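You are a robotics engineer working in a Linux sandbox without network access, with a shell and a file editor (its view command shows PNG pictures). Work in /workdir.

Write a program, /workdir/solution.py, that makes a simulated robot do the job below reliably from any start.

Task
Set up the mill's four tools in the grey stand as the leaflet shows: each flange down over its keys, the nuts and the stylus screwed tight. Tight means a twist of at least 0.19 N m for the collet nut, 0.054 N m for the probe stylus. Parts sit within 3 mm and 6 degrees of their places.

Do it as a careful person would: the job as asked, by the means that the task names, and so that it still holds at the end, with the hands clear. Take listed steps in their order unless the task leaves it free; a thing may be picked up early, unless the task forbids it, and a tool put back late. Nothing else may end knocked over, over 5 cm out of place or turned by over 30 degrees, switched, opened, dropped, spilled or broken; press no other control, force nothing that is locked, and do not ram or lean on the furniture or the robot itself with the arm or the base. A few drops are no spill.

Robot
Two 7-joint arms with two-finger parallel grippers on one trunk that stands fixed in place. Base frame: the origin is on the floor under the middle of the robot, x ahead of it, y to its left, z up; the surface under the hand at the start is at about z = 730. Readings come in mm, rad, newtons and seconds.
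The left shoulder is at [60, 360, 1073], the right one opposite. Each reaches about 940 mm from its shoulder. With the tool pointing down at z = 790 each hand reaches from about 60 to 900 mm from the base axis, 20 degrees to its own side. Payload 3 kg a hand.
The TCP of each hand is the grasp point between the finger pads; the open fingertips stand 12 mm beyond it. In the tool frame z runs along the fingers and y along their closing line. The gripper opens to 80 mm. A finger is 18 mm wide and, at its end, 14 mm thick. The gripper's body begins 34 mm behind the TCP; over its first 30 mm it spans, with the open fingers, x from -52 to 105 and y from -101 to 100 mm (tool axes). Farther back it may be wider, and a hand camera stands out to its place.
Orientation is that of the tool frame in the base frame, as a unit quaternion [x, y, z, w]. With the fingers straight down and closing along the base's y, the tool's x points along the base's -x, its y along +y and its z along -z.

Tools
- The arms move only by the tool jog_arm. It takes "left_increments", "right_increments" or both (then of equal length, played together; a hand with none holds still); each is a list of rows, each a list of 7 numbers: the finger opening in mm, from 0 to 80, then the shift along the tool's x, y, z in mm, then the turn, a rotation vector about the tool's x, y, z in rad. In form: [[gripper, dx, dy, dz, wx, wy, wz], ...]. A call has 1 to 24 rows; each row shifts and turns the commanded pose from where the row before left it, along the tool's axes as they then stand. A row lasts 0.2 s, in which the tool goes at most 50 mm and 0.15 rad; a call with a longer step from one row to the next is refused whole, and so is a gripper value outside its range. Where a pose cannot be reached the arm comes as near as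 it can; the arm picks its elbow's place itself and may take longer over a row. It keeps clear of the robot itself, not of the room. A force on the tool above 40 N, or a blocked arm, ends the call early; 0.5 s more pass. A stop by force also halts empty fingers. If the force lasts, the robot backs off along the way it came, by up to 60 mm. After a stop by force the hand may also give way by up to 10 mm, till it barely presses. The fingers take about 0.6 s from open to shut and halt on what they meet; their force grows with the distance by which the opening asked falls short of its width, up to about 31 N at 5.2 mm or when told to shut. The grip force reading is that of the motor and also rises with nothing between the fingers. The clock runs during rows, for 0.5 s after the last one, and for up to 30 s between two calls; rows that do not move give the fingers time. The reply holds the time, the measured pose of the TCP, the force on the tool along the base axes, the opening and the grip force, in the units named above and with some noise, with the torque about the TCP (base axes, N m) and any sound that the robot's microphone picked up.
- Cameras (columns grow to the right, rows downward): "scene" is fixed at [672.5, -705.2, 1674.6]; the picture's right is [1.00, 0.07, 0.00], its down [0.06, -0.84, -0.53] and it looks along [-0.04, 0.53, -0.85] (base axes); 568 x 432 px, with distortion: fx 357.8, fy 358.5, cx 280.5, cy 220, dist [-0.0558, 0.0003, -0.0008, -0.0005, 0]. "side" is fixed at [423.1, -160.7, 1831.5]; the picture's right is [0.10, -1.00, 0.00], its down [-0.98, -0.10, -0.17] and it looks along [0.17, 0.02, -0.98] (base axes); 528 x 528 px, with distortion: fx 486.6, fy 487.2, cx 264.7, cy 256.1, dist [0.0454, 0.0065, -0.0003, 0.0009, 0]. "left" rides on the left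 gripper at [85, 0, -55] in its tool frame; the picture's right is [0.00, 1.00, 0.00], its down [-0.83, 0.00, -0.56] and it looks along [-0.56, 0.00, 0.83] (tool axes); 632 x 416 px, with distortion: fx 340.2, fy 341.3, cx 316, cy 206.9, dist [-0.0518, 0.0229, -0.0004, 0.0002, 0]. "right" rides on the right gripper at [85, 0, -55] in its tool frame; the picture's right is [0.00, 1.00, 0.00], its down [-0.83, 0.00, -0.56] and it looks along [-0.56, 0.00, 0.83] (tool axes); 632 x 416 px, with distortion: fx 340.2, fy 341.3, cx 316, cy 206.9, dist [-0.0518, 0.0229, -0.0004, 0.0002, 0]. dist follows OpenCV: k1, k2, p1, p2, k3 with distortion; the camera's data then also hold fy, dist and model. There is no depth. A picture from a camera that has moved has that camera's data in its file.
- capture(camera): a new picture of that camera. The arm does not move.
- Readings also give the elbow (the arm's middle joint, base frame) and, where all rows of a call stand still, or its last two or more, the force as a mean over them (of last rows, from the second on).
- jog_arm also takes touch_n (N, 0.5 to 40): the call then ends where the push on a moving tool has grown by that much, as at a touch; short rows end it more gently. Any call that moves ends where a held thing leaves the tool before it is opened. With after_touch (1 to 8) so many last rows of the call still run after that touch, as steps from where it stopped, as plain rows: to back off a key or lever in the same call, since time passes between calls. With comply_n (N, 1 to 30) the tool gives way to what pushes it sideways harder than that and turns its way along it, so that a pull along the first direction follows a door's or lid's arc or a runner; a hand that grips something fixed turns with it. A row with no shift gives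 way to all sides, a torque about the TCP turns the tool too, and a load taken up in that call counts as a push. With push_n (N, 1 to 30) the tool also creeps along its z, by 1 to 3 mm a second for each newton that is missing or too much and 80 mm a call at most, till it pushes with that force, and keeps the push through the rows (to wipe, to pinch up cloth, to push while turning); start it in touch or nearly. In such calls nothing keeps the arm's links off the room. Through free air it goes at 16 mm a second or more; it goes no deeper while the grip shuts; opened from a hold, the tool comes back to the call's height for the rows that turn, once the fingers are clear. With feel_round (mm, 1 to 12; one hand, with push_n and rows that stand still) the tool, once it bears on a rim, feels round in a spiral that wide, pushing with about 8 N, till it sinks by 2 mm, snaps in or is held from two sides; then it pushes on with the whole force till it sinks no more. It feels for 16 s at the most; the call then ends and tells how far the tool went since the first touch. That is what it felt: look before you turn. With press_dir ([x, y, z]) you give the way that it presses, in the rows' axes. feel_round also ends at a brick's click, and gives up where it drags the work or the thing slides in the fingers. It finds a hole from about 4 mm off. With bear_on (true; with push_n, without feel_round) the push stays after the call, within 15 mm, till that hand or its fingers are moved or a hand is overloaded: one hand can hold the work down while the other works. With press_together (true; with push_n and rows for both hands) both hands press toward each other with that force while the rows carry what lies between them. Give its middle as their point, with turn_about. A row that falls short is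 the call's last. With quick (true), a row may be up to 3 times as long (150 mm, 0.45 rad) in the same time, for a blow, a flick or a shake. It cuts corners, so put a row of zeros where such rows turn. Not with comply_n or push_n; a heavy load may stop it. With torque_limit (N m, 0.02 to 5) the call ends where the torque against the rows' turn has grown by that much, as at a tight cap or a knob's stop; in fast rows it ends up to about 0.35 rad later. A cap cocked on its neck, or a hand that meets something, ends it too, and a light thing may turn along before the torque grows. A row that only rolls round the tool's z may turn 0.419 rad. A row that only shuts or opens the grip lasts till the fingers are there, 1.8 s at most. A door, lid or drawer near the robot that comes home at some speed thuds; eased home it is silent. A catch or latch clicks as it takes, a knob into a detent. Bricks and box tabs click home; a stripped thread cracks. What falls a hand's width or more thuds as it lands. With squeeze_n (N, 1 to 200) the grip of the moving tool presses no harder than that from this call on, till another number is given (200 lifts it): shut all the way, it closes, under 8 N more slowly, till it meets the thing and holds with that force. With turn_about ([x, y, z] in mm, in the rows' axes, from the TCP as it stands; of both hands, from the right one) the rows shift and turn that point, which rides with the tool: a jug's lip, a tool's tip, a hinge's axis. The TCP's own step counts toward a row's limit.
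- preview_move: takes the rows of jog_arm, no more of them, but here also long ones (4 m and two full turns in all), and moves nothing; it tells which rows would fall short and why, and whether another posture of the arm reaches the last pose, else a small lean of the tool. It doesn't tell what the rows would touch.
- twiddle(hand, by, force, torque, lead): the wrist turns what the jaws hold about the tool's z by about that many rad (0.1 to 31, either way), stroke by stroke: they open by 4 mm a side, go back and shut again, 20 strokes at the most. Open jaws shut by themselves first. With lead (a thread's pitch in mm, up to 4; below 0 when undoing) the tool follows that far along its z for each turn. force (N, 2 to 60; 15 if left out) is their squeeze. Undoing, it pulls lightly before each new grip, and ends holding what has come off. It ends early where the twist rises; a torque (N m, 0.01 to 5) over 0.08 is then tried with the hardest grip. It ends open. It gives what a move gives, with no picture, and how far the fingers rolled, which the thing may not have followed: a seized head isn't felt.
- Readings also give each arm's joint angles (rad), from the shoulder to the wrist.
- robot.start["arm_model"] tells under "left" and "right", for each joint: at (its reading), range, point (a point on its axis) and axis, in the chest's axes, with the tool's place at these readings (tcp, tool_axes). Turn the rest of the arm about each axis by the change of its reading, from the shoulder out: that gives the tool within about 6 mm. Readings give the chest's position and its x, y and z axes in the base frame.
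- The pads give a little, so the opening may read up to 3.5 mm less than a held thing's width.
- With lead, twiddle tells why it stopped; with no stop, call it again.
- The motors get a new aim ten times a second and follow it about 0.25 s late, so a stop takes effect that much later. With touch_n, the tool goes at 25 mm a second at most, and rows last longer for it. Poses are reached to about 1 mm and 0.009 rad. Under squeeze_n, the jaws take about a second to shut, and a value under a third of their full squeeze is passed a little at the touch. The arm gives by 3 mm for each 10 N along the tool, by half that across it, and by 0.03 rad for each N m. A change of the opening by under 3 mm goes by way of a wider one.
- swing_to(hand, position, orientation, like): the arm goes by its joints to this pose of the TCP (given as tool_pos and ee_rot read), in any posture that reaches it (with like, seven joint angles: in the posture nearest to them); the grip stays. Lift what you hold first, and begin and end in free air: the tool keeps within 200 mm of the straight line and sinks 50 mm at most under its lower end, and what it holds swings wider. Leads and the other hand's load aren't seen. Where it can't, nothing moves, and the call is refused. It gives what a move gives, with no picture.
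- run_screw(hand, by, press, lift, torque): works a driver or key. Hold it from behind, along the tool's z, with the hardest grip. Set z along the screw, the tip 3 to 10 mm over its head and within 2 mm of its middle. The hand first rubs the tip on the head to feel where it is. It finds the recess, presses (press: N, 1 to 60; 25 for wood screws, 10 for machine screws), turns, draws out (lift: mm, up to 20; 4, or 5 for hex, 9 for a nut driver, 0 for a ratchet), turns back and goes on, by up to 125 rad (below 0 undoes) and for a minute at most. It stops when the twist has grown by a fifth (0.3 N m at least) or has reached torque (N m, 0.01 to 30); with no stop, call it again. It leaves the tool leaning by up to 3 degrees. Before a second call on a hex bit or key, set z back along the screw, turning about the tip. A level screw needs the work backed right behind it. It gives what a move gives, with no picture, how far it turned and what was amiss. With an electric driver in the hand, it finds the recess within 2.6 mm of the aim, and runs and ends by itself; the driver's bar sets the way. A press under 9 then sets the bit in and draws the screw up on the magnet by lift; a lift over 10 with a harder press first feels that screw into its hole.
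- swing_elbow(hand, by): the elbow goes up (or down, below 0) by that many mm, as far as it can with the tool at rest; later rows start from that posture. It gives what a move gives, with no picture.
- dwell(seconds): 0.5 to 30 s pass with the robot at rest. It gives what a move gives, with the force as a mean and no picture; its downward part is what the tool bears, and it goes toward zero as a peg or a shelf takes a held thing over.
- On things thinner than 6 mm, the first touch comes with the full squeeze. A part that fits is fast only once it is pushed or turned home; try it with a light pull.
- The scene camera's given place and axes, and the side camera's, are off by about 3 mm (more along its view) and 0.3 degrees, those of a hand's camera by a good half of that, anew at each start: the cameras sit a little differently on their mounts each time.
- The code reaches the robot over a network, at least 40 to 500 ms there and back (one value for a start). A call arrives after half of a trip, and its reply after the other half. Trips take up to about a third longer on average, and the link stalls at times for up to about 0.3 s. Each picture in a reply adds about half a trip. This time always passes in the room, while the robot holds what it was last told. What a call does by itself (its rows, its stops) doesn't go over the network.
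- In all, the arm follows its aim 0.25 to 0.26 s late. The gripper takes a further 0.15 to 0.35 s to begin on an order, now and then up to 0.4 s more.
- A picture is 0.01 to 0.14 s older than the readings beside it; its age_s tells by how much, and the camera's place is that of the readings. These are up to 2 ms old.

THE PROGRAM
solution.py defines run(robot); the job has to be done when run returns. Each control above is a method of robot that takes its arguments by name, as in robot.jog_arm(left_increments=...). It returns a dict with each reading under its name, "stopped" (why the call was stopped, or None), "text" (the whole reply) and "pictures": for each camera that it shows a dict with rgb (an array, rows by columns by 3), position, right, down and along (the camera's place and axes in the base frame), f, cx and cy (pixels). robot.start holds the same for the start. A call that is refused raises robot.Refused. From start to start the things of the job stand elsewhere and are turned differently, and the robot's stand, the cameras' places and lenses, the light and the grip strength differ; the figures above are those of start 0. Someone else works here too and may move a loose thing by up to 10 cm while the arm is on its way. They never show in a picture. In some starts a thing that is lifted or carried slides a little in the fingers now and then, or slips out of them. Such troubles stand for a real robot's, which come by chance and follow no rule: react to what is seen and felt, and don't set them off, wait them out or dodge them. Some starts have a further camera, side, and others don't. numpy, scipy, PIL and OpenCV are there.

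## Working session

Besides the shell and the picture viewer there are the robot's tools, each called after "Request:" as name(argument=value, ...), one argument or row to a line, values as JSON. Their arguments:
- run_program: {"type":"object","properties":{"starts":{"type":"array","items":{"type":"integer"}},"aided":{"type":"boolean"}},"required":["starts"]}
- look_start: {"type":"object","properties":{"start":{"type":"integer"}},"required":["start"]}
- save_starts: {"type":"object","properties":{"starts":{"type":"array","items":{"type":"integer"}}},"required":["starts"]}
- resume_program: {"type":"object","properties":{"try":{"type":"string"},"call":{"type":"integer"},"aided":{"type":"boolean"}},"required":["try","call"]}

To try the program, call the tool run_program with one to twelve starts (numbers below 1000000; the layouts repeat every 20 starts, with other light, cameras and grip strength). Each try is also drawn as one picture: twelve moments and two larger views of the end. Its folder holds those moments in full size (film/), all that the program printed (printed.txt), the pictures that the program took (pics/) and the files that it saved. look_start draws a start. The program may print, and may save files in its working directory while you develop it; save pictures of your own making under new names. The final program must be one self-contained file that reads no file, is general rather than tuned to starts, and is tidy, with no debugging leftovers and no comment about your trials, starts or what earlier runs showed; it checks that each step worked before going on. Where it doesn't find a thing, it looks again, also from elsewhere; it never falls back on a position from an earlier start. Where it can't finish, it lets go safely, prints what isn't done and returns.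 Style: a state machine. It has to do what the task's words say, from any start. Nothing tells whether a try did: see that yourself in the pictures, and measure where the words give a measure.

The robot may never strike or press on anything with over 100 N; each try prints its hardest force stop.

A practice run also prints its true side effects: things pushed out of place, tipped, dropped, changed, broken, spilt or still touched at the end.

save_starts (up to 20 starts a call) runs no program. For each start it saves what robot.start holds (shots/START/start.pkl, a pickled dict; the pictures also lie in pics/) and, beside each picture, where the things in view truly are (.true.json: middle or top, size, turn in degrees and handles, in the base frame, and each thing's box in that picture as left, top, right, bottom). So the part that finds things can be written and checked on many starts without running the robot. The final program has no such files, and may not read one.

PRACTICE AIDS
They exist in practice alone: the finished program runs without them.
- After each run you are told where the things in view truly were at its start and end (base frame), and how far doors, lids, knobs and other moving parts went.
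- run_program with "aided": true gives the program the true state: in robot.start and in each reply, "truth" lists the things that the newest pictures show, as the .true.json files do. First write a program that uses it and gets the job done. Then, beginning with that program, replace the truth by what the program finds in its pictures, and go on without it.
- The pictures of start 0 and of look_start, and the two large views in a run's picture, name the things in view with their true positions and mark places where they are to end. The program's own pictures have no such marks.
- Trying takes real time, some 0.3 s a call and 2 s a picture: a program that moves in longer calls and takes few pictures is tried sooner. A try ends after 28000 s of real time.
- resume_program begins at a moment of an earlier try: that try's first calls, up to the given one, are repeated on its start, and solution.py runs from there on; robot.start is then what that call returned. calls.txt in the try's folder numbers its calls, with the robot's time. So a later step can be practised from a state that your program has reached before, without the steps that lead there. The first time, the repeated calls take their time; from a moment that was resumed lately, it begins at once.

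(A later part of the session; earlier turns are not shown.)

Request:
run_program(
  starts=[1,2,3,4,5,7],
  aided=true,
)

```text
start 1: the program ran to its end; ended at 869 s after 452 calls; force stops 2, the hardest at 40 N; side effects: none; picture: runs/011_start1/film.png
truly, at the start (base frame, mm): collet chuck middle [559.0, 173.0, 808.0], turned -65.0 degrees; large collet middle [547.0, -512.0, 763.0], turned -90.0 degrees; end mill middle [667.0, -446.0, 771.0], turned -90.0 degrees; collet chuck middle [559.0, 91.0, 808.0], turned -125.0 degrees; medium collet middle [547.0, -570.0, 763.0], turned -90.0 degrees; chamfer mill middle [667.0, -490.0, 769.0], turned -90.0 degrees; collet chuck middle [641.0, 91.0, 808.0], turned -30.0 degrees; small collet middle [547.0, -454.0, 763.0], turned -90.0 degrees; twist drill middle [667.0, -534.0, 774.0], turned -90.0 degrees; touch probe middle [641.0, 173.0, 818.0], turned -75.0 degrees; collet nut middle [596.0, -454.0, 766.0], turned -90.0 degrees; collet nut middle [607.0, -512.0, 766.0], turned -90.0 degrees; collet nut middle [622.0, -581.0, 766.0], turned -86.0 degrees; probe stylus middle [667.0, -578.0, 771.0], turned -90.0 degrees; toe strap middle [581.0, 433.0, 737.0], turned 3.0 degrees; setting block middle [730.0, 418.0, 748.0], turned 0.0 degrees
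truly, at the end (base frame, mm): collet chuck middle [670.0, -149.0, 808.0], turned -91.0 degrees; large collet middle [670.0, -66.0, 878.0], turned -90.0 degrees; end mill middle [670.0, -66.0, 897.0], turned -150.0 degrees; collet chuck middle [670.0, -66.0, 808.0], turned -91.0 degrees; medium collet middle [669.0, -149.0, 878.0], turned -91.0 degrees; chamfer mill middle [670.0, -149.0, 895.0], turned -151.0 degrees; collet chuck middle [670.0, -231.0, 808.0], turned -90.0 degrees; small collet middle [670.0, -230.0, 878.0], turned 150.0 degrees; twist drill middle [516.0, -71.0, 734.0], turned 55.0 degrees; touch probe middle [670.0, -313.0, 818.0], turned -90.0 degrees; collet nut middle [670.0, -66.0, 884.0], turned -112.0 degrees; collet nut middle [670.0, -149.0, 884.0], turned -40.0 degrees; collet nut middle [623.0, -581.0, 766.0], turned -86.0 degrees; probe stylus middle [670.0, -313.0, 919.0], turned -17.0 degrees; toe strap middle [581.0, 505.0, 737.0], turned -2.0 degrees; toe strap middle [581.0, 433.0, 737.0], turned 3.0 degrees
T [-0.02, -0.01, -0.01] op 13.0 j7 1.566 
 854.4 grip 24 [ 670.3 -313.2  917.4] err [ 0.3 -0.8 -1.1] [3. 0. 3.] yaw -90 F [-0.3, -0.2, -0.3] T [0.01, -0.03, 0.01] op 24.0 j7 1.564 
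 857.8 roll [ 671.1 -313.1  917.5] err [ 1.1 -0.7 -1. ] [-4. -0.  8.] yaw 190 F [-0.9, 0.2, 0.9] T [-0.02, 0.02, -0.01] op 24.0 j7 -3.047 
 858.8 centre [ 671.1 -313.4  917.5] err [ 1.1 -1.  -1. ] [-4. -0.  2.] yaw 190 F [-0.1, 0.3, 0.3] T [0.0, 0.04, 0.0] op 24.0 j7 -3.042 
 860.3 grip 0 [ 671.1 -313.5  917.5] err [ 1.1 -1.1 -1. ] [-2. -0.  2.] yaw 190 F [0.3, -0.8, -0.4] T [0.05, -0.01, 0.02] op 12.6 j7 -3.044 
 862.7 roll [ 670.1 -313.2  917.5] err [0. 0. 0.] [0. 0. 0.] yaw 81 F [-0.1, 0.1, 0.3] T [-0.02, -0.04, -0.01] op 12.7 j7 -1.253 ['stopped in row 8 (right hand): the torque grew by the amount asked; the commanded pose is now the measured one']
   TRUE Y_tight touch probe [670.0, -313.0, 818.0] -90.0 0 [735.0, 901.0]
   TRUE Y_tight probe stylus [670.0, -313.0, 919.0] -18.0 0 [894.0, 943.0]
 864.4 grip 30 [ 670.1 -313.3  917.5] err [ 0.  -0.1  0. ] [0. 0. 0.] yaw 81 F [0.4, -0.3, 0.2] T [0.0, 0.02, 0.04] op 29.9 j7 -1.251 
 865.8 go [ 669.8 -312.6  998.5] err [-0.2 -0.2 -1.5] [0. 0. 0.] yaw 81 F [1.0, -0.8, 0.0] T [0.0, 0.03, -0.01] op 29.9 j7 -1.279 
 868.8 go [ 619.2 -187.7 1000.1] err [-0.8  1.3  0.1] [-2. -2.  0.] yaw 0 F [-0.4, 0.0, 0.5] T [0.0, 0.02, 0.03] op 29.9 j7 0.333 
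   TRUE end collet chuck [670.0, -149.0, 808.0] -91.0 0 [735.0, 882.0]
   TRUE end large collet [670.0, -66.0, 878.0] -90.0 0 [860.0, 895.0]
   TRUE end end mill [670.0, -66.0, 897.0] -150.0 0 [860.0, 934.0]
   TRUE end collet chuck [670.0, -66.0, 808.0] -91.0 0 [735.0, 882.0]
   TRUE end medium collet [669.0, -149.0, 878.0] -91.0 0 [860.0, 895.0]
   TRUE end chamfer mill [670.0, -149.0, 895.0] -151.0 0 [860.0, 930.0]
   TRUE end collet chuck [670.0, -231.0, 808.0] -90.0 0 [735.0, 882.0]
   TRUE end small collet [670.0, -230.0, 878.0] 150.0 0 [860.0, 895.0]
   TRUE end twist drill [516.0, -71.0, 734.0] 55.0 90 [729.0, 739.0]
   TRUE end touch probe [670.0, -313.0, 818.0] -90.0 0 [735.0, 901.0]
   TRUE end collet nut [670.0, -66.0, 884.0] -112.0 0 [872.0, 897.0]
   TRUE end collet nut [670.0, -149.0, 884.0] -40.0 0 [872.0, 897.0]
   TRUE end collet nut [623.0, -581.0, 766.0] -86.0 0 [754.0, 779.0]
   TRUE end probe stylus [670.0, -313.0, 919.0] -17.0 0 [894.0, 943.0]
   TRUE end toe strap [581.0, 505.0, 737.0] -2.0 0 [730.0, 744.0]
   TRUE end toe strap [581.0, 433.0, 737.0] 3.0 0 [730.0, 744.0]

start 2: the program ran to its end; ended at 552 s after 313 calls; force stops 0; side effects: none; picture: runs/011_start2/film.png
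truly, at the start (base frame, mm): collet chuck middle [559.0, 173.0, 808.0], turned -65.0 degrees; large collet middle [547.0, -512.0, 763.0], turned -90.0 degrees; end mill middle [667.0, -446.0, 771.0], turned -90.0 degrees; collet chuck middle [559.0, 91.0, 808.0], turned -125.0 degrees; medium collet middle [547.0, -570.0, 763.0], turned -90.0 degrees; chamfer mill middle [667.0, -490.0, 769.0], turned -90.0 degrees; collet chuck middle [641.0, 91.0, 808.0], turned -30.0 degrees; small collet middle [547.0, -454.0, 763.0], turned -90.0 degrees; twist drill middle [667.0, -534.0, 774.0], turned -90.0 degrees; touch probe middle [641.0, 173.0, 818.0], turned -75.0 degrees; collet nut middle [617.0, -449.0, 766.0], turned -92.0 degrees; collet nut middle [619.0, -512.0, 766.0], turned -84.0 degrees; collet nut middle [616.0, -582.0, 766.0], turned -94.0 degrees; probe stylus middle [667.0, -578.0, 771.0], turned -90.0 degrees; toe strap middle [581.0, 433.0, 737.0], turned 3.0 degrees; setting block middle [730.0, 418.0, 748.0], turned 0.0 degrees
truly, at the end (base frame, mm): collet chuck middle [670.0, -148.0, 808.0], turned -91.0 degrees; large collet middle [670.0, -66.0, 878.0], turned -89.0 degrees; end mill middle [671.0, -67.0, 897.0], turned -150.0 degrees; collet chuck middle [670.0, -67.0, 808.0], turned -91.0 degrees; medium collet middle [670.0, -149.0, 878.0], turned -88.0 degrees; chamfer mill middle [670.0, -148.0, 895.0], turned -148.0 degrees; collet chuck middle [642.0, 91.0, 808.0], turned -23.0 degrees; small collet middle [547.0, -454.0, 763.0], turned -90.0 degrees; twist drill middle [667.0, -534.0, 774.0], turned -90.0 degrees; touch probe middle [670.0, -312.0, 818.0], turned -89.0 degrees; collet nut middle [670.0, -67.0, 885.0], turned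 -30.0 degrees; collet nut middle [670.0, -148.0, 884.0], turned -23.0 degrees; collet nut middle [616.0, -582.0, 766.0], turned -94.0 degrees; probe stylus middle [670.0, -312.0, 919.0], turned 8.0 degrees; leaflet middle [944.0, -162.0, 863.0], turned -93.0 degrees; toe strap middle [581.0, 505.0, 737.0], turned -2.0 degrees
8] err [-0.3  0.1 -1.7] [ 4. -1.  8.] yaw -90 F [0.2, 0.0, -0.8] T [-0.01, 0.0, -0.04] op 13.1 j7 1.548 
 537.3 grip 24 [ 669.7 -312.1  917.5] err [-0.3  0.3 -1. ] [ 4. -1.  8.] yaw -90 F [-0.5, 0.0, -0.8] T [0.01, -0.03, 0.01] op 24.0 j7 1.548 
 540.6 roll [ 669.2 -311.7  917.2] err [-0.8  0.7 -1.3] [ 2.  4. 12.] yaw 190 F [-0.1, 0.1, 0.3] T [0.01, -0.02, -0.04] op 24.0 j7 -3.068 
 541.5 centre [ 669.4 -311.8  917.2] err [-0.6  0.6 -1.3] [4. 4. 4.] yaw 190 F [-0.3, 0.2, 0.5] T [0.01, -0.03, 0.01] op 24.0 j7 -3.061 
 542.9 grip 0 [ 669.4 -312.2  917.2] err [-0.6  0.2 -1.3] [4. 4. 4.] yaw 190 F [-1.2, 0.7, 0.5] T [-0.01, 0.02, 0.03] op 12.8 j7 -3.061 
 544.7 roll [ 669.8 -311.8  917.2] err [0. 0. 0.] [0. 0. 0.] yaw 117 F [-1.3, 0.1, -0.5] T [0.07, -0.05, 0.09] op 12.5 j7 -1.859 ['stopped in row 6 (right hand): the torque grew by the amount asked; the commanded pose is now the measured one']
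   TRUE Y_tight touch probe [670.0, -312.0, 818.0] -89.0 0 [735.0, 901.0]
   TRUE Y_tight probe stylus [670.0, -312.0, 919.0] 8.0 0 [894.0, 943.0]
 546.5 grip 30 [ 669.8 -311.8  917.2] err [0. 0. 0.] [-0. -0. -2.] yaw 117 F [-0.5, -0.5, 0.6] T [0.01, -0.02, 0.01] op 29.6 j7 -1.857 
 547.8 go [ 669.2 -313.2 1000.2] err [-0.8 -0.8  0.2] [ 1.  2. -2.] yaw 117 F [0.3, -0.5, -0.3] T [-0.01, 0.03, -0.01] op 29.6 j7 -1.895 
 551.5 go [ 620.3 -189.1 1000.3] err [ 0.3 -0.1  0.3] [ 0. -6. -8.] yaw 0 F [0.1, -0.1, 0.8] T [-0.01, 0.01, 0.03] op 29.6 j7 0.339 
   TRUE end collet chuck [670.0, -148.0, 808.0] -91.0 0 [735.0, 882.0]
   TRUE end large collet [670.0, -66.0, 878.0] -89.0 0 [860.0, 895.0]
   TRUE end end mill [671.0, -67.0, 897.0] -150.0 0 [860.0, 934.0]
   TRUE end collet chuck [670.0, -67.0, 808.0] -91.0 0 [735.0, 882.0]
   TRUE end medium collet [670.0, -149.0, 878.0] -88.0 0 [860.0, 895.0]
   TRUE end chamfer mill [670.0, -148.0, 895.0] -148.0 0 [860.0, 930.0]
   TRUE end collet chuck [642.0, 91.0, 808.0] -23.0 0 [735.0, 882.0]
   TRUE end small collet [547.0, -454.0, 763.0] -90.0 0 [746.0, 781.0]
   TRUE end twist drill [667.0, -534.0, 774.0] -90.0 0 [734.0, 814.0]
   TRUE end touch probe [670.0, -312.0, 818.0] -89.0 0 [735.0, 901.0]
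   TRUE end collet nut [670.0, -67.0, 885.0] -30.0 0 [872.0, 897.0]
   TRUE end collet nut [670.0, -148.0, 884.0] -23.0 0 [872.0, 897.0]
   TRUE end collet nut [616.0, -582.0, 766.0] -94.0 0 [754.0, 779.0]
   TRUE end probe stylus [670.0, -312.0, 919.0] 8.0 0 [894.0, 943.0]
   TRUE end toe strap [581.0, 505.0, 737.0] -2.0 0 [730.0, 744.0]

start 3: the program crashed; ended at 148 s after 87 calls; force stops 0; side effects: tl probe is still touched; picture: runs/011_start3/film.png
truly, at the start (base frame, mm): collet chuck middle [559.0, 173.0, 808.0], turned -65.0 degrees; large collet middle [547.0, -512.0, 763.0], turned -90.0 degrees; end mill middle [667.0, -446.0, 771.0], turned -90.0 degrees; collet chuck middle [559.0, 91.0, 808.0], turned -125.0 degrees; medium collet middle [547.0, -570.0, 763.0], turned -90.0 degrees; chamfer mill middle [667.0, -490.0, 769.0], turned -90.0 degrees; collet chuck middle [641.0, 91.0, 808.0], turned -30.0 degrees; small collet middle [547.0, -454.0, 763.0], turned -90.0 degrees; twist drill middle [667.0, -534.0, 774.0], turned -90.0 degrees; touch probe middle [641.0, 173.0, 818.0], turned -75.0 degrees; collet nut middle [605.0, -443.0, 766.0], turned -92.0 degrees; collet nut middle [616.0, -509.0, 766.0], turned -88.0 degrees; collet nut middle [610.0, -569.0, 766.0], turned -92.0 degrees; probe stylus middle [667.0, -578.0, 771.0], turned -90.0 degrees; setting block middle [730.0, 418.0, 748.0], turned 0.0 degrees; toe strap middle [581.0, 433.0, 737.0], turned 3.0 degrees
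truly, at the end (base frame, mm): collet chuck middle [670.0, -148.0, 808.0], turned -90.0 degrees; large collet middle [547.0, -512.0, 763.0], turned -90.0 degrees; end mill middle [667.0, -446.0, 771.0], turned -90.0 degrees; collet chuck middle [670.0, -67.0, 808.0], turned -90.0 degrees; medium collet middle [547.0, -570.0, 763.0], turned -90.0 degrees; chamfer mill middle [667.0, -490.0, 769.0], turned -90.0 degrees; collet chuck middle [670.0, -230.0, 808.0], turned -90.0 degrees; small collet middle [547.0, -454.0, 763.0], turned -90.0 degrees; twist drill middle [667.0, -534.0, 774.0], turned -90.0 degrees; touch probe middle [644.0, 148.0, 978.0], turned -76.0 degrees; collet nut middle [605.0, -443.0, 766.0], turned -92.0 degrees; collet nut middle [616.0, -509.0, 766.0], turned -88.0 degrees; collet nut middle [610.0, -569.0, 766.0], turned -92.0 degrees; probe stylus middle [667.0, -578.0, 771.0], turned -90.0 degrees; toe strap middle [581.0, 505.0, 737.0], turned -2.0 degrees; toe strap middle [581.0, 433.0, 737.0], turned 3.0 degrees
90.0 0 [735.0, 882.0]
   TRUE H2_put collet chuck [670.0, -230.0, 808.0] -90.0 0 [735.0, 882.0]
 135.7 go [642.7 174.9 942.9] err [ 1.7  1.9 -7.1] [-2. -2. -8.] yaw 0 F [0.1, 0.2, -0.2] T [0.02, 0.0, 0.01] op 62.6 j7 0.801 
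 137.1 fix [640.3 172.7 950.9] err [-0.7 -0.3  0.9] [-2. -2.  0.] yaw 0 F [-0.1, 0.6, 0.1] T [-0.01, 0.0, -0.02] op 62.6 j7 0.794 
 138.2 fix [641.5 173.  951.3] err [0.5 0.  1.3] [-2. -2.  0.] yaw 0 F [-0.7, 0.4, 0.0] T [0.0, 0.0, 0.0] op 62.6 j7 0.792 
 141.8 go [641.1 171.9 878.2] err [ 0.1 -1.1  2.2] [-2. -2.  0.] yaw 0 F [0.4, 0.0, 0.1] T [-0.02, 0.03, 0.0] op 62.6 j7 0.798 
 143.7 grip 0 [641.  172.8 878.1] err [ 0.  -0.2  2.1] [-4. -2.  2.] yaw 0 F [-2.2, 2.6, 0.3] T [-0.1, -0.05, -0.09] op 43.5 j7 0.798 
 146.2 lift [ 640.5  172.7 1035.1] err [-0.5 -0.3  0.1] [ 2. -4.  2.] yaw 0 F [-0.4, 0.2, -10.6] T [0.01, -0.01, 0.0] op 43.6 j7 0.737 
 147.2 carry [ 644.1  148.2 1037.3] err [-25.9 460.6  52.3] [ -6.   3. 254.] yaw -15 F [0.6, -0.8, -10.8] T [-0.01, 0.01, -0.06] op 43.6 j7 0.721 ['right hand out of reach, approached as far as the arm can: row 1 (row 1: joint 4 at its end (1 is at the shoulder); short by 12.0 mm and 0.0 rad)']
Traceback (most recent call last):
  File "solution.py", line 164, in run
    ok=[attempt(holder,k,*h) for k,h in enumerate([(559,91,-125),(559,173,-65),(641,91,-30),(641,173,-75)])]
        ~~~~~~~^^^^^^^^^^^^^
  File "solution.py", line 156, in attempt
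    try: f(A,*a,**k);return True
         ~^^^^^^^^^^
  File "solution.py", line 92, in holder
    A.go((px,py,1035,y1),(px,py,985),step=40,still=2,tag='carry');A.fix(tol=1.5)
                                                                  ~~~~~^^^^^^^^^
  File "solution.py", line 69, in fix
    s.go((*p,yaw,pitch),still=1,tag='fix')
    ~~~~^^^^^^^^^^^^^^^^^^^^^^^^^^^^^^^^^^
  File "solution.py", line 50, in go
    st=s.play(poses,tag,**k)
  File "solution.py", line 33, in play
    s.last=s.r.jog_arm(**{s.side+'_increments':rows},**k)
           ~~~~~~~~~~~^^^^^^^^^^^^^^^^^^^^^^^^^^^^^^^^^^^
Refused: row 1 steps farther than a row can; nothing moved

start 4: the program ran to its end; ended at 656 s after 382 calls; force stops 0; side effects: none; picture: runs/011_start4/film.png
truly, at the start (base frame, mm): collet chuck middle [559.0, 173.0, 808.0], turned -65.0 degrees; large collet middle [547.0, -512.0, 763.0], turned -90.0 degrees; end mill middle [667.0, -446.0, 771.0], turned -90.0 degrees; collet chuck middle [559.0, 91.0, 808.0], turned -125.0 degrees; medium collet middle [547.0, -570.0, 763.0], turned -90.0 degrees; chamfer mill middle [667.0, -490.0, 769.0], turned -90.0 degrees; collet chuck middle [641.0, 91.0, 808.0], turned -30.0 degrees; small collet middle [547.0, -454.0, 763.0], turned -90.0 degrees; twist drill middle [667.0, -534.0, 774.0], turned -90.0 degrees; touch probe middle [641.0, 173.0, 818.0], turned -75.0 degrees; collet nut middle [607.0, -448.0, 766.0], turned -90.0 degrees; collet nut middle [607.0, -512.0, 766.0], turned -90.0 degrees; collet nut middle [599.0, -571.0, 766.0], turned -91.0 degrees; probe stylus middle [667.0, -578.0, 771.0], turned -90.0 degrees; setting block middle [730.0, 418.0, 748.0], turned 0.0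 degrees; toe strap middle [581.0, 433.0, 737.0], turned 3.0 degrees
truly, at the end (base frame, mm): collet chuck middle [670.0, -149.0, 808.0], turned -91.0 degrees; large collet middle [669.0, -67.0, 878.0], turned -91.0 degrees; end mill middle [667.0, -446.0, 771.0], turned -87.0 degrees; collet chuck middle [670.0, -67.0, 808.0], turned -90.0 degrees; medium collet middle [670.0, -149.0, 878.0], turned -90.0 degrees; chamfer mill middle [670.0, -149.0, 895.0], turned -150.0 degrees; collet chuck middle [670.0, -230.0, 808.0], turned -90.0 degrees; small collet middle [670.0, -231.0, 878.0], turned -91.0 degrees; twist drill middle [669.0, -230.0, 900.0], turned -148.0 degrees; touch probe middle [670.0, -312.0, 818.0], turned -89.0 degrees; collet nut middle [607.0, -448.0, 766.0], turned -90.0 degrees; collet nut middle [670.0, -149.0, 884.0], turned -31.0 degrees; collet nut middle [670.0, -230.0, 884.0], turned -31.0 degrees; probe stylus middle [670.0, -312.0, 919.0], turned -27.0 degrees; toe strap middle [581.0, 505.0, 737.0], turned -2.0 degrees; toe strap middle [581.0, 433.0, 737.0], turned 3.0 degrees
T [-0.01, 0.0, -0.01] op 13.1 j7 1.548 
 643.2 grip 24 [ 670.5 -311.2  917.3] err [ 0.5  1.2 -1.2] [ 4.  1. 11.] yaw -90 F [-0.5, -0.3, 0.3] T [0.01, -0.01, -0.01] op 24.0 j7 1.548 
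 646.4 roll [ 670.1 -311.   918.6] err [0.1 1.4 0.1] [ 6. -1. 18.] yaw 190 F [0.2, 0.1, 0.0] T [0.0, 0.02, 0.0] op 24.0 j7 -3.072 
 647.3 centre [ 670.2 -310.9  918.2] err [ 0.2  1.5 -0.3] [ 8. -1.  8.] yaw 190 F [-0.2, 0.1, 0.4] T [0.02, -0.02, -0.02] op 24.0 j7 -3.065 
 648.5 grip 0 [ 670.5 -312.3  918. ] err [ 0.5  0.1 -0.5] [ 6. -1.  8.] yaw 190 F [-0.1, -2.6, 0.2] T [0.04, 0.0, 0.01] op 13.1 j7 -3.067 
 650.7 roll [ 670.  -311.6  918. ] err [0. 0. 0.] [0. 0. 0.] yaw 82 F [0.4, -1.0, -0.9] T [-0.02, -0.02, 0.08] op 12.9 j7 -1.279 ['stopped in row 8 (right hand): the torque grew by the amount asked; the commanded pose is now the measured one']
   TRUE Y_tight touch probe [670.0, -312.0, 818.0] -89.0 0 [735.0, 901.0]
   TRUE Y_tight probe stylus [670.0, -312.0, 919.0] -27.0 0 [894.0, 943.0]
 652.1 grip 30 [ 669.4 -312.4  917.7] err [-0.6 -0.8 -0.3] [ 0.  0. -2.] yaw 82 F [0.4, -0.4, 0.0] T [0.03, 0.0, 0.04] op 30.1 j7 -1.281 
 653.4 go [ 670.8 -313.1  998.9] err [ 0.8 -0.7 -1.1] [ 6. -0. -2.] yaw 82 F [-0.3, 0.4, -0.4] T [0.03, 0.0, -0.04] op 30.1 j7 -1.306 
 656.2 go [ 620.2 -188.9 1000.2] err [0.2 0.1 0.2] [ 0.  4. -4.] yaw 0 F [0.3, -0.4, 0.3] T [0.0, 0.0, 0.04] op 30.1 j7 0.326 
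   TRUE end collet chuck [670.0, -149.0, 808.0] -91.0 0 [735.0, 882.0]
   TRUE end large collet [669.0, -67.0, 878.0] -91.0 0 [860.0, 895.0]
   TRUE end end mill [667.0, -446.0, 771.0] -87.0 0 [734.0, 808.0]
   TRUE end collet chuck [670.0, -67.0, 808.0] -90.0 0 [735.0, 882.0]
   TRUE end medium collet [670.0, -149.0, 878.0] -90.0 0 [860.0, 895.0]
   TRUE end chamfer mill [670.0, -149.0, 895.0] -150.0 0 [860.0, 930.0]
   TRUE end collet chuck [670.0, -230.0, 808.0] -90.0 0 [735.0, 882.0]
   TRUE end small collet [670.0, -231.0, 878.0] -91.0 0 [860.0, 895.0]
   TRUE end twist drill [669.0, -230.0, 900.0] -148.0 0 [860.0, 940.0]
   TRUE end touch probe [670.0, -312.0, 818.0] -89.0 0 [735.0, 901.0]
   TRUE end collet nut [607.0, -448.0, 766.0] -90.0 0 [754.0, 779.0]
   TRUE end collet nut [670.0, -149.0, 884.0] -31.0 0 [872.0, 897.0]
   TRUE end collet nut [670.0, -230.0, 884.0] -31.0 0 [872.0, 897.0]
   TRUE end probe stylus [670.0, -312.0, 919.0] -27.0 0 [894.0, 943.0]
   TRUE end toe strap [581.0, 505.0, 737.0] -2.0 0 [730.0, 744.0]
   TRUE end toe strap [581.0, 433.0, 737.0] 3.0 0 [730.0, 744.0]

start 5: the program ran to its end; ended at 577 s after 324 calls; force stops 0; side effects: none; picture: runs/011_start5/film.png
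truly, at the start (base frame, mm): collet chuck middle [559.0, 173.0, 808.0], turned -65.0 degrees; large collet middle [547.0, -512.0, 763.0], turned -90.0 degrees; end mill middle [667.0, -446.0, 771.0], turned -90.0 degrees; collet chuck middle [559.0, 91.0, 808.0], turned -125.0 degrees; medium collet middle [547.0, -570.0, 763.0], turned -90.0 degrees; chamfer mill middle [667.0, -490.0, 769.0], turned -90.0 degrees; collet chuck middle [641.0, 91.0, 808.0], turned -30.0 degrees; small collet middle [547.0, -454.0, 763.0], turned -90.0 degrees; twist drill middle [667.0, -534.0, 774.0], turned -90.0 degrees; touch probe middle [641.0, 173.0, 818.0], turned -75.0 degrees; collet nut middle [611.0, -448.0, 766.0], turned -90.0 degrees; collet nut middle [613.0, -515.0, 766.0], turned -87.0 degrees; collet nut middle [607.0, -576.0, 766.0], turned -90.0 degrees; probe stylus middle [667.0, -578.0, 771.0], turned -90.0 degrees; toe strap middle [581.0, 433.0, 737.0], turned 3.0 degrees; leaflet middle [960.0, -155.0, 863.0], turned -79.0 degrees
truly, at the end (base frame, mm): collet chuck middle [670.0, -149.0, 808.0], turned -90.0 degrees; large collet middle [670.0, -67.0, 878.0], turned -84.0 degrees; end mill middle [670.0, -67.0, 897.0], turned -149.0 degrees; collet chuck middle [670.0, -67.0, 808.0], turned -91.0 degrees; medium collet middle [707.0, -834.0, 741.0], turned -75.0 degrees; chamfer mill middle [667.0, -490.0, 769.0], turned -90.0 degrees; collet chuck middle [670.0, -230.0, 808.0], turned -90.0 degrees; small collet middle [670.0, -230.0, 878.0], turned -90.0 degrees; twist drill middle [670.0, -230.0, 900.0], turned -151.0 degrees; touch probe middle [670.0, -313.0, 818.0], turned -89.0 degrees; collet nut middle [670.0, -67.0, 885.0], turned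 -30.0 degrees; collet nut middle [613.0, -515.0, 766.0], turned -87.0 degrees; collet nut middle [670.0, -230.0, 884.0], turned -30.0 degrees; probe stylus middle [670.0, -313.0, 919.0], turned -4.0 degrees; leaflet middle [960.0, -155.0, 863.0], turned -79.0 degrees; toe strap middle [581.0, 505.0, 737.0], turned -2.0 degrees
.5] err [-0.3 -1.  -2. ] [-3. -0. -0.] yaw -90 F [0.2, 0.9, -2.8] T [-0.02, -0.03, -0.02] op 12.8 j7 1.443 
 564.3 grip 24 [ 669.7 -313.4  917.3] err [-0.3 -1.  -1.2] [-3. -0. -0.] yaw -90 F [0.2, -0.2, -0.6] T [0.01, -0.01, 0.0] op 23.9 j7 1.443 
 567.5 roll [ 669.9 -313.9  917.2] err [-0.1 -1.5 -1.3] [-6.  1. 10.] yaw 190 F [0.7, 0.1, 0.9] T [0.0, -0.02, -0.05] op 23.9 j7 -3.178 
 568.2 centre [ 669.6 -313.6  917.1] err [-0.4 -1.2 -1.4] [-4.  2.  2.] yaw 190 F [0.0, 0.0, -0.2] T [-0.02, 0.02, 0.0] op 23.9 j7 -3.17 
 569.4 grip 0 [ 669.6 -313.4  917.2] err [-0.4 -1.  -1.3] [-6.  1.  2.] yaw 190 F [-0.7, 0.7, -0.1] T [-0.01, 0.0, 0.0] op 12.7 j7 -3.17 
 571.3 roll [ 670.1 -313.4  917.3] err [0. 0. 0.] [0. 0. 0.] yaw 102 F [0.6, -1.0, 0.2] T [0.03, -0.03, 0.02] op 12.7 j7 -1.716 ['stopped in row 7 (right hand): the torque grew by the amount asked; the commanded pose is now the measured one']
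   TRUE Y_tight touch probe [670.0, -313.0, 818.0] -89.0 0 [735.0, 901.0]
   TRUE Y_tight probe stylus [670.0, -313.0, 919.0] -4.0 0 [894.0, 943.0]
 572.6 grip 30 [ 670.  -313.4  917.2] err [-0.1  0.  -0.1] [ 0. -0.  1.] yaw 102 F [0.1, -0.1, -0.4] T [0.0, 0.0, 0.01] op 30.1 j7 -1.714 
 573.8 go [ 670.  -311.2  999.2] err [ 0.   1.2 -0.8] [3. 0. 1.] yaw 102 F [0.7, -0.8, -1.0] T [-0.04, 0.0, 0.0] op 30.1 j7 -1.707 
 576.9 go [ 620.2 -188.6  999.7] err [ 0.2  0.4 -0.3] [ 0. -2. -6.] yaw 0 F [-0.8, 1.0, 0.3] T [0.0, 0.04, 0.0] op 30.1 j7 0.291 
   TRUE end collet chuck [670.0, -149.0, 808.0] -90.0 0 [735.0, 882.0]
   TRUE end large collet [670.0, -67.0, 878.0] -84.0 0 [860.0, 895.0]
   TRUE end end mill [670.0, -67.0, 897.0] -149.0 0 [860.0, 934.0]
   TRUE end collet chuck [670.0, -67.0, 808.0] -91.0 0 [735.0, 882.0]
   TRUE end medium collet [707.0, -834.0, 741.0] -75.0 88 [723.0, 758.0]
   TRUE end chamfer mill [667.0, -490.0, 769.0] -90.0 0 [734.0, 804.0]
   TRUE end collet chuck [670.0, -230.0, 808.0] -90.0 0 [735.0, 882.0]
   TRUE end small collet [670.0, -230.0, 878.0] -90.0 0 [860.0, 895.0]
   TRUE end twist drill [670.0, -230.0, 900.0] -151.0 0 [860.0, 940.0]
   TRUE end touch probe [670.0, -313.0, 818.0] -89.0 0 [735.0, 901.0]
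   TRUE end collet nut [670.0, -67.0, 885.0] -30.0 0 [872.0, 897.0]
   TRUE end collet nut [613.0, -515.0, 766.0] -87.0 0 [754.0, 779.0]
   TRUE end collet nut [670.0, -230.0, 884.0] -30.0 0 [872.0, 897.0]
   TRUE end probe stylus [670.0, -313.0, 919.0] -4.0 0 [894.0, 943.0]
   TRUE end toe strap [581.0, 505.0, 737.0] -2.0 0 [730.0, 744.0]

start 7: the program ran to its end; ended at 794 s after 426 calls; force stops 0; side effects: none; picture: runs/011_start7/film.png
truly, at the start (base frame, mm): collet chuck middle [559.0, 173.0, 808.0], turned -65.0 degrees; large collet middle [547.0, -512.0, 763.0], turned -90.0 degrees; end mill middle [667.0, -446.0, 771.0], turned -90.0 degrees; collet chuck middle [559.0, 91.0, 808.0], turned -125.0 degrees; medium collet middle [547.0, -570.0, 763.0], turned -90.0 degrees; chamfer mill middle [667.0, -490.0, 769.0], turned -90.0 degrees; collet chuck middle [641.0, 91.0, 808.0], turned -30.0 degrees; small collet middle [547.0, -454.0, 763.0], turned -90.0 degrees; twist drill middle [667.0, -534.0, 774.0], turned -90.0 degrees; touch probe middle [641.0, 173.0, 818.0], turned -75.0 degrees; collet nut middle [601.0, -446.0, 766.0], turned -89.0 degrees; collet nut middle [601.0, -508.0, 766.0], turned -96.0 degrees; collet nut middle [600.0, -583.0, 766.0], turned -92.0 degrees; probe stylus middle [667.0, -578.0, 771.0], turned -90.0 degrees; toe strap middle [581.0, 433.0, 737.0], turned 3.0 degrees; setting block middle [730.0, 418.0, 748.0], turned 0.0 degrees
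truly, at the end (base frame, mm): collet chuck middle [670.0, -148.0, 808.0], turned -91.0 degrees; large collet middle [670.0, -66.0, 878.0], turned -92.0 degrees; end mill middle [670.0, -66.0, 897.0], turned -153.0 degrees; collet chuck middle [670.0, -66.0, 808.0], turned -91.0 degrees; medium collet middle [670.0, -148.0, 878.0], turned -91.0 degrees; chamfer mill middle [823.0, 7.0, 736.0], turned -4.0 degrees; collet chuck middle [670.0, -231.0, 808.0], turned -90.0 degrees; small collet middle [670.0, -231.0, 878.0], turned -89.0 degrees; twist drill middle [670.0, -231.0, 900.0], turned -152.0 degrees; touch probe middle [670.0, -313.0, 818.0], turned -90.0 degrees; collet nut middle [670.0, -66.0, 884.0], turned -91.0 degrees; collet nut middle [670.0, -148.0, 884.0], turned -44.0 degrees; collet nut middle [670.0, -231.0, 884.0], turned -41.0 degrees; probe stylus middle [670.0, -313.0, 919.0], turned -7.0 degrees; leaflet middle [928.0, -121.0, 863.0], turned -93.0 degrees; toe strap middle [581.0, 505.0, 737.0], turned -2.0 degrees
7.3] err [-0.2 -1.3 -1.2] [-1.  1.  3.] yaw -90 F [0.8, -0.3, -2.6] T [-0.03, 0.0, -0.02] op 12.5 j7 1.567 
 778.7 grip 24 [ 669.9 -313.5  918. ] err [-0.1 -1.1 -0.5] [-1.  1.  3.] yaw -90 F [-0.2, 0.5, 0.1] T [-0.01, 0.0, 0.05] op 23.7 j7 1.567 
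 782.0 roll [ 670.  -314.5  918.3] err [ 0.  -2.1 -0.2] [-6. -1. 10.] yaw 190 F [0.5, 0.5, -0.7] T [0.03, 0.0, -0.02] op 23.7 j7 -3.053 
 783.0 centre [ 670.  -314.3  918.3] err [ 0.  -1.9 -0.2] [-6. -1.  2.] yaw 190 F [0.0, 0.2, 1.0] T [0.0, 0.0, 0.02] op 23.7 j7 -3.046 
 784.3 grip 0 [ 669.8 -313.5  918. ] err [-0.2 -1.1 -0.5] [-6. -1.  2.] yaw 190 F [0.1, 2.5, 0.2] T [0.01, 0.0, -0.03] op 13.0 j7 -3.044 
 786.4 roll [ 670.2 -314.8  918. ] err [0. 0. 0.] [0. 0. 0.] yaw 103 F [-0.1, 0.5, 0.5] T [0.0, -0.04, -0.03] op 12.7 j7 -1.625 ['stopped in row 7 (right hand): the torque grew by the amount asked; the commanded pose is now the measured one']
   TRUE Y_tight touch probe [670.0, -313.0, 818.0] -90.0 0 [735.0, 901.0]
   TRUE Y_tight probe stylus [670.0, -313.0, 919.0] -7.0 0 [894.0, 943.0]
 788.1 grip 30 [ 670.2 -313.8  917.9] err [ 0.   1.  -0.1] [0. 0. 0.] yaw 103 F [-0.8, 0.6, 0.7] T [-0.01, 0.02, -0.03] op 30.4 j7 -1.625 
 789.4 go [ 669.3 -311.7 1001.6] err [-0.7  0.7  1.6] [-6. -1.  0.] yaw 103 F [-0.8, -0.7, -0.6] T [-0.01, 0.02, 0.01] op 30.4 j7 -1.656 
 793.1 go [ 619.3 -187.6 1000.1] err [-0.7  1.4  0.1] [ 2. -2. -2.] yaw 0 F [-0.2, 0.3, 0.1] T [-0.02, 0.0, 0.0] op 30.4 j7 0.333 
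   TRUE end collet chuck [670.0, -148.0, 808.0] -91.0 0 [735.0, 882.0]
   TRUE end large collet [670.0, -66.0, 878.0] -92.0 0 [860.0, 895.0]
   TRUE end end mill [670.0, -66.0, 897.0] -153.0 0 [860.0, 934.0]
   TRUE end collet chuck [670.0, -66.0, 808.0] -91.0 0 [735.0, 882.0]
   TRUE end medium collet [670.0, -148.0, 878.0] -91.0 0 [860.0, 895.0]
   TRUE end chamfer mill [823.0, 7.0, 736.0] -4.0 90 [728.0, 744.0]
   TRUE end collet chuck [670.0, -231.0, 808.0] -90.0 0 [735.0, 882.0]
   TRUE end small collet [670.0, -231.0, 878.0] -89.0 0 [860.0, 895.0]
   TRUE end twist drill [670.0, -231.0, 900.0] -152.0 0 [860.0, 940.0]
   TRUE end touch probe [670.0, -313.0, 818.0] -90.0 0 [735.0, 901.0]
   TRUE end collet nut [670.0, -66.0, 884.0] -91.0 0 [872.0, 897.0]
   TRUE end collet nut [670.0, -148.0, 884.0] -44.0 0 [872.0, 897.0]
   TRUE end collet nut [670.0, -231.0, 884.0] -41.0 0 [872.0, 897.0]
   TRUE end probe stylus [670.0, -313.0, 919.0] -7.0 0 [894.0, 943.0]
   TRUE end toe strap [581.0, 505.0, 737.0] -2.0 0 [730.0, 744.0]
```

```bash
cd /workdir; for s in 1 2 4 5 7; do echo "== $s"; grep -n -B9 -A1 "^LOST" runs/011_start$s/printed.txt | cut -c1-330; done
```

```text
== 1
== 2
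45-   TRUE H1_put collet chuck [670.0, -148.0, 808.0] -90.0 0 [735.0, 882.0]
46-   TRUE H1_put collet chuck [670.0, -67.0, 808.0] -90.0 0 [735.0, 882.0]
47-   TRUE H1_put collet chuck [641.0, 91.0, 808.0] -30.0 0 [735.0, 882.0]
48-  88.4 go [639.3  91.6 949.3] err [-1.7  0.6 -0.7] [ 1. -2.  3.] yaw 45 F [0.2, -0.7, 0.0] T [0.0, -0.02, -0.02] op 62.5 j7 -0.016 
49-  89.8 fix [641.5  90.4 950.7] err [ 0.5 -0.6  0.7] [ 1. -2.  0.] yaw 45 F [0.4, 0.6, -0.7] T [0.04, 0.03, 0.02] op 62.5 j7 -0.017 
50-  90.9 fix [640.7  91.3 950.8] err [-0.3  0.3  0.8] [-1. -3.  0.] yaw 45 F [0.1, -0.1, -0.6] T [0.0, 0.02, 0.01] op 62.5 j7 -0.016 
51-  94.6 go [640.7  90.2 876.5] err [-0.3 -0.8  0.5] [-1. -3.  0.] yaw 45 F [0.5, -0.4, -0.4] T [0.02, -0.04, -0.02] op 62.5 j7 -0.005 
52-  95.9 grip 0 [640.6  90.5 876.7] err [-0.4 -0.5  0.7] [ 1. -2.  0.] yaw 45 F [-2.1, 0.0, 0.7] T [-0.18, -0.12, 0.0] op 30.6 j7 -0.005 
53-  98.1 lift [ 640.4   90.6 1037. ] err [-0.6 -0.4  2. ] [ 3. -7.  0.] yaw 45 F [0.5, -0.4, -0.1] T [-0.01, 0.06, 0.01] op 0.0 j7 -0.035 ['stopped in row 6 (right hand): the held thing left the tool; the commanded pose is now the measured one']
54:LOST (2, 641)
55-   TRUE lost0 collet chuck [670.0, -148.0, 808.0] -90.0 0 [735.0, 882.0]
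== 4
141- 219.6 grip 40 [ 670.3 -230.5  895. ] err [-0.1  0.   0. ] [0. 0. 0.] yaw 0 F [0.0, 0.2, 0.4] T [-0.04, -0.03, -0.02] op 40.5 j7 0.298 
142- 220.8 go [ 669.9 -230.6  954.6] err [-0.1 -0.2 -0.4] [-2.  6. -0.] yaw 0 F [0.5, 1.2, 0.5] T [-0.03, 0.06, -0.02] op 40.5 j7 0.278 
143-   TRUE K2_put small collet [670.0, -230.0, 878.0] -90.0 0 [860.0, 895.0]
144- 224.3 go [ 665.3 -446.6  858.6] err [-1.7 -0.6  0.6] [-0.  4.  0.] yaw 60 F [-0.3, -0.5, -0.5] T [0.02, 0.0, 0.01] op 30.4 j7 -1.093 
145-   TRUE M0_pre end mill [667.0, -446.0, 771.0] -90.0 0 [734.0, 808.0]
146- 225.5 fix [ 667.  -445.9  857.9] err [ 0.   0.1 -0.1] [-0.  4.  0.] yaw 60 F [0.7, 0.1, -0.3] T [-0.02, 0.0, -0.01] op 30.4 j7 -1.089 
147- 228.6 go [ 668.6 -446.1  796.6] err [ 1.6 -0.1 -1.4] [-0.  4.  0.] yaw 60 F [0.5, 0.1, -0.3] T [0.01, 0.01, -0.03] op 30.4 j7 -1.068 
148- 229.8 grip 0 [ 668.3 -445.9  796.5] err [ 1.3  0.1 -1.5] [-0.  4.  0.] yaw 60 F [0.7, 0.5, -0.1] T [0.01, -0.01, -0.02] op 15.6 j7 -1.068 
149- 230.8 lift [ 668.2 -445.8  822.4] err [ 1.2  0.2 -0.6] [-0.  4.  0.] yaw 60 F [0.7, 0.3, -0.1] T [0.05, 0.04, 0.02] op 0.3 j7 -1.077 
150:LOST ('M0', 'end mill')
151-   TRUE lost0 collet chuck [670.0, -149.0, 808.0] -90.0 0 [735.0, 882.0]
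== 5
97- 157.9 grip 40 [670.8 -66.5 895.4] err [-0.1 -0.1 -0.1] [0. 0. 0.] yaw -0 F [0.2, 0.4, 0.6] T [0.01, 0.0, -0.02] op 39.3 j7 0.539 
98- 158.9 go [670.2 -66.7 955.7] err [ 0.2 -0.3  0.7] [ 4. -2. -0.] yaw -0 F [-0.3, -0.4, -0.7] T [0.02, 0.01, -0.03] op 39.3 j7 0.524 
99-   TRUE K0_put large collet [670.0, -66.0, 878.0] -81.0 0 [860.0, 895.0]
100- 163.1 go [ 547.3 -570.1  839.5] err [ 0.3 -0.1 -1.5] [ 4. -2. -4.] yaw 0 F [-0.7, -0.2, -0.7] T [0.01, -0.02, -0.02] op 39.3 j7 -0.456 
101-   TRUE K1_pre medium collet [547.0, -570.0, 763.0] -90.0 0 [746.0, 781.0]
102- 166.1 go [ 547.2 -569.4  779.8] err [ 0.2  0.6 -1.2] [ 4. -2.  6.] yaw 0 F [-0.6, -0.7, -0.2] T [0.04, 0.03, -0.01] op 39.3 j7 -0.482 
103- 167.3 grip 0 [ 547.1 -569.4  779.8] err [ 0.1  0.6 -1.2] [ 4. -2.  6.] yaw 0 F [-0.6, -0.7, -0.1] T [0.01, 0.01, 0.04] op 24.1 j7 -0.482 
104- 168.3 lift [ 547.2 -569.9  804.8] err [ 0.2  0.1 -1.2] [ 4. -2.  6.] yaw 0 F [-0.8, -1.2, -1.4] T [0.02, 0.03, 0.03] op 24.1 j7 -0.475 
105- 170.4 carry [ 576.3 -471.2  954.4] err [ -93.7 -322.8   29.4] [ 6. -2.  6.] yaw 0 F [-0.2, 0.8, -0.2] T [-0.09, 0.0, 0.01] op 0.0 j7 -0.232 ['heard: thud', 'stopped in row 8 (right hand): the held thing left the tool; the commanded pose is now the measured one']
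106:LOST ('K1', 'medium')
107-   TRUE lost0 collet chuck [670.0, -149.0, 808.0] -90.0 0 [735.0, 882.0]
== 7
```

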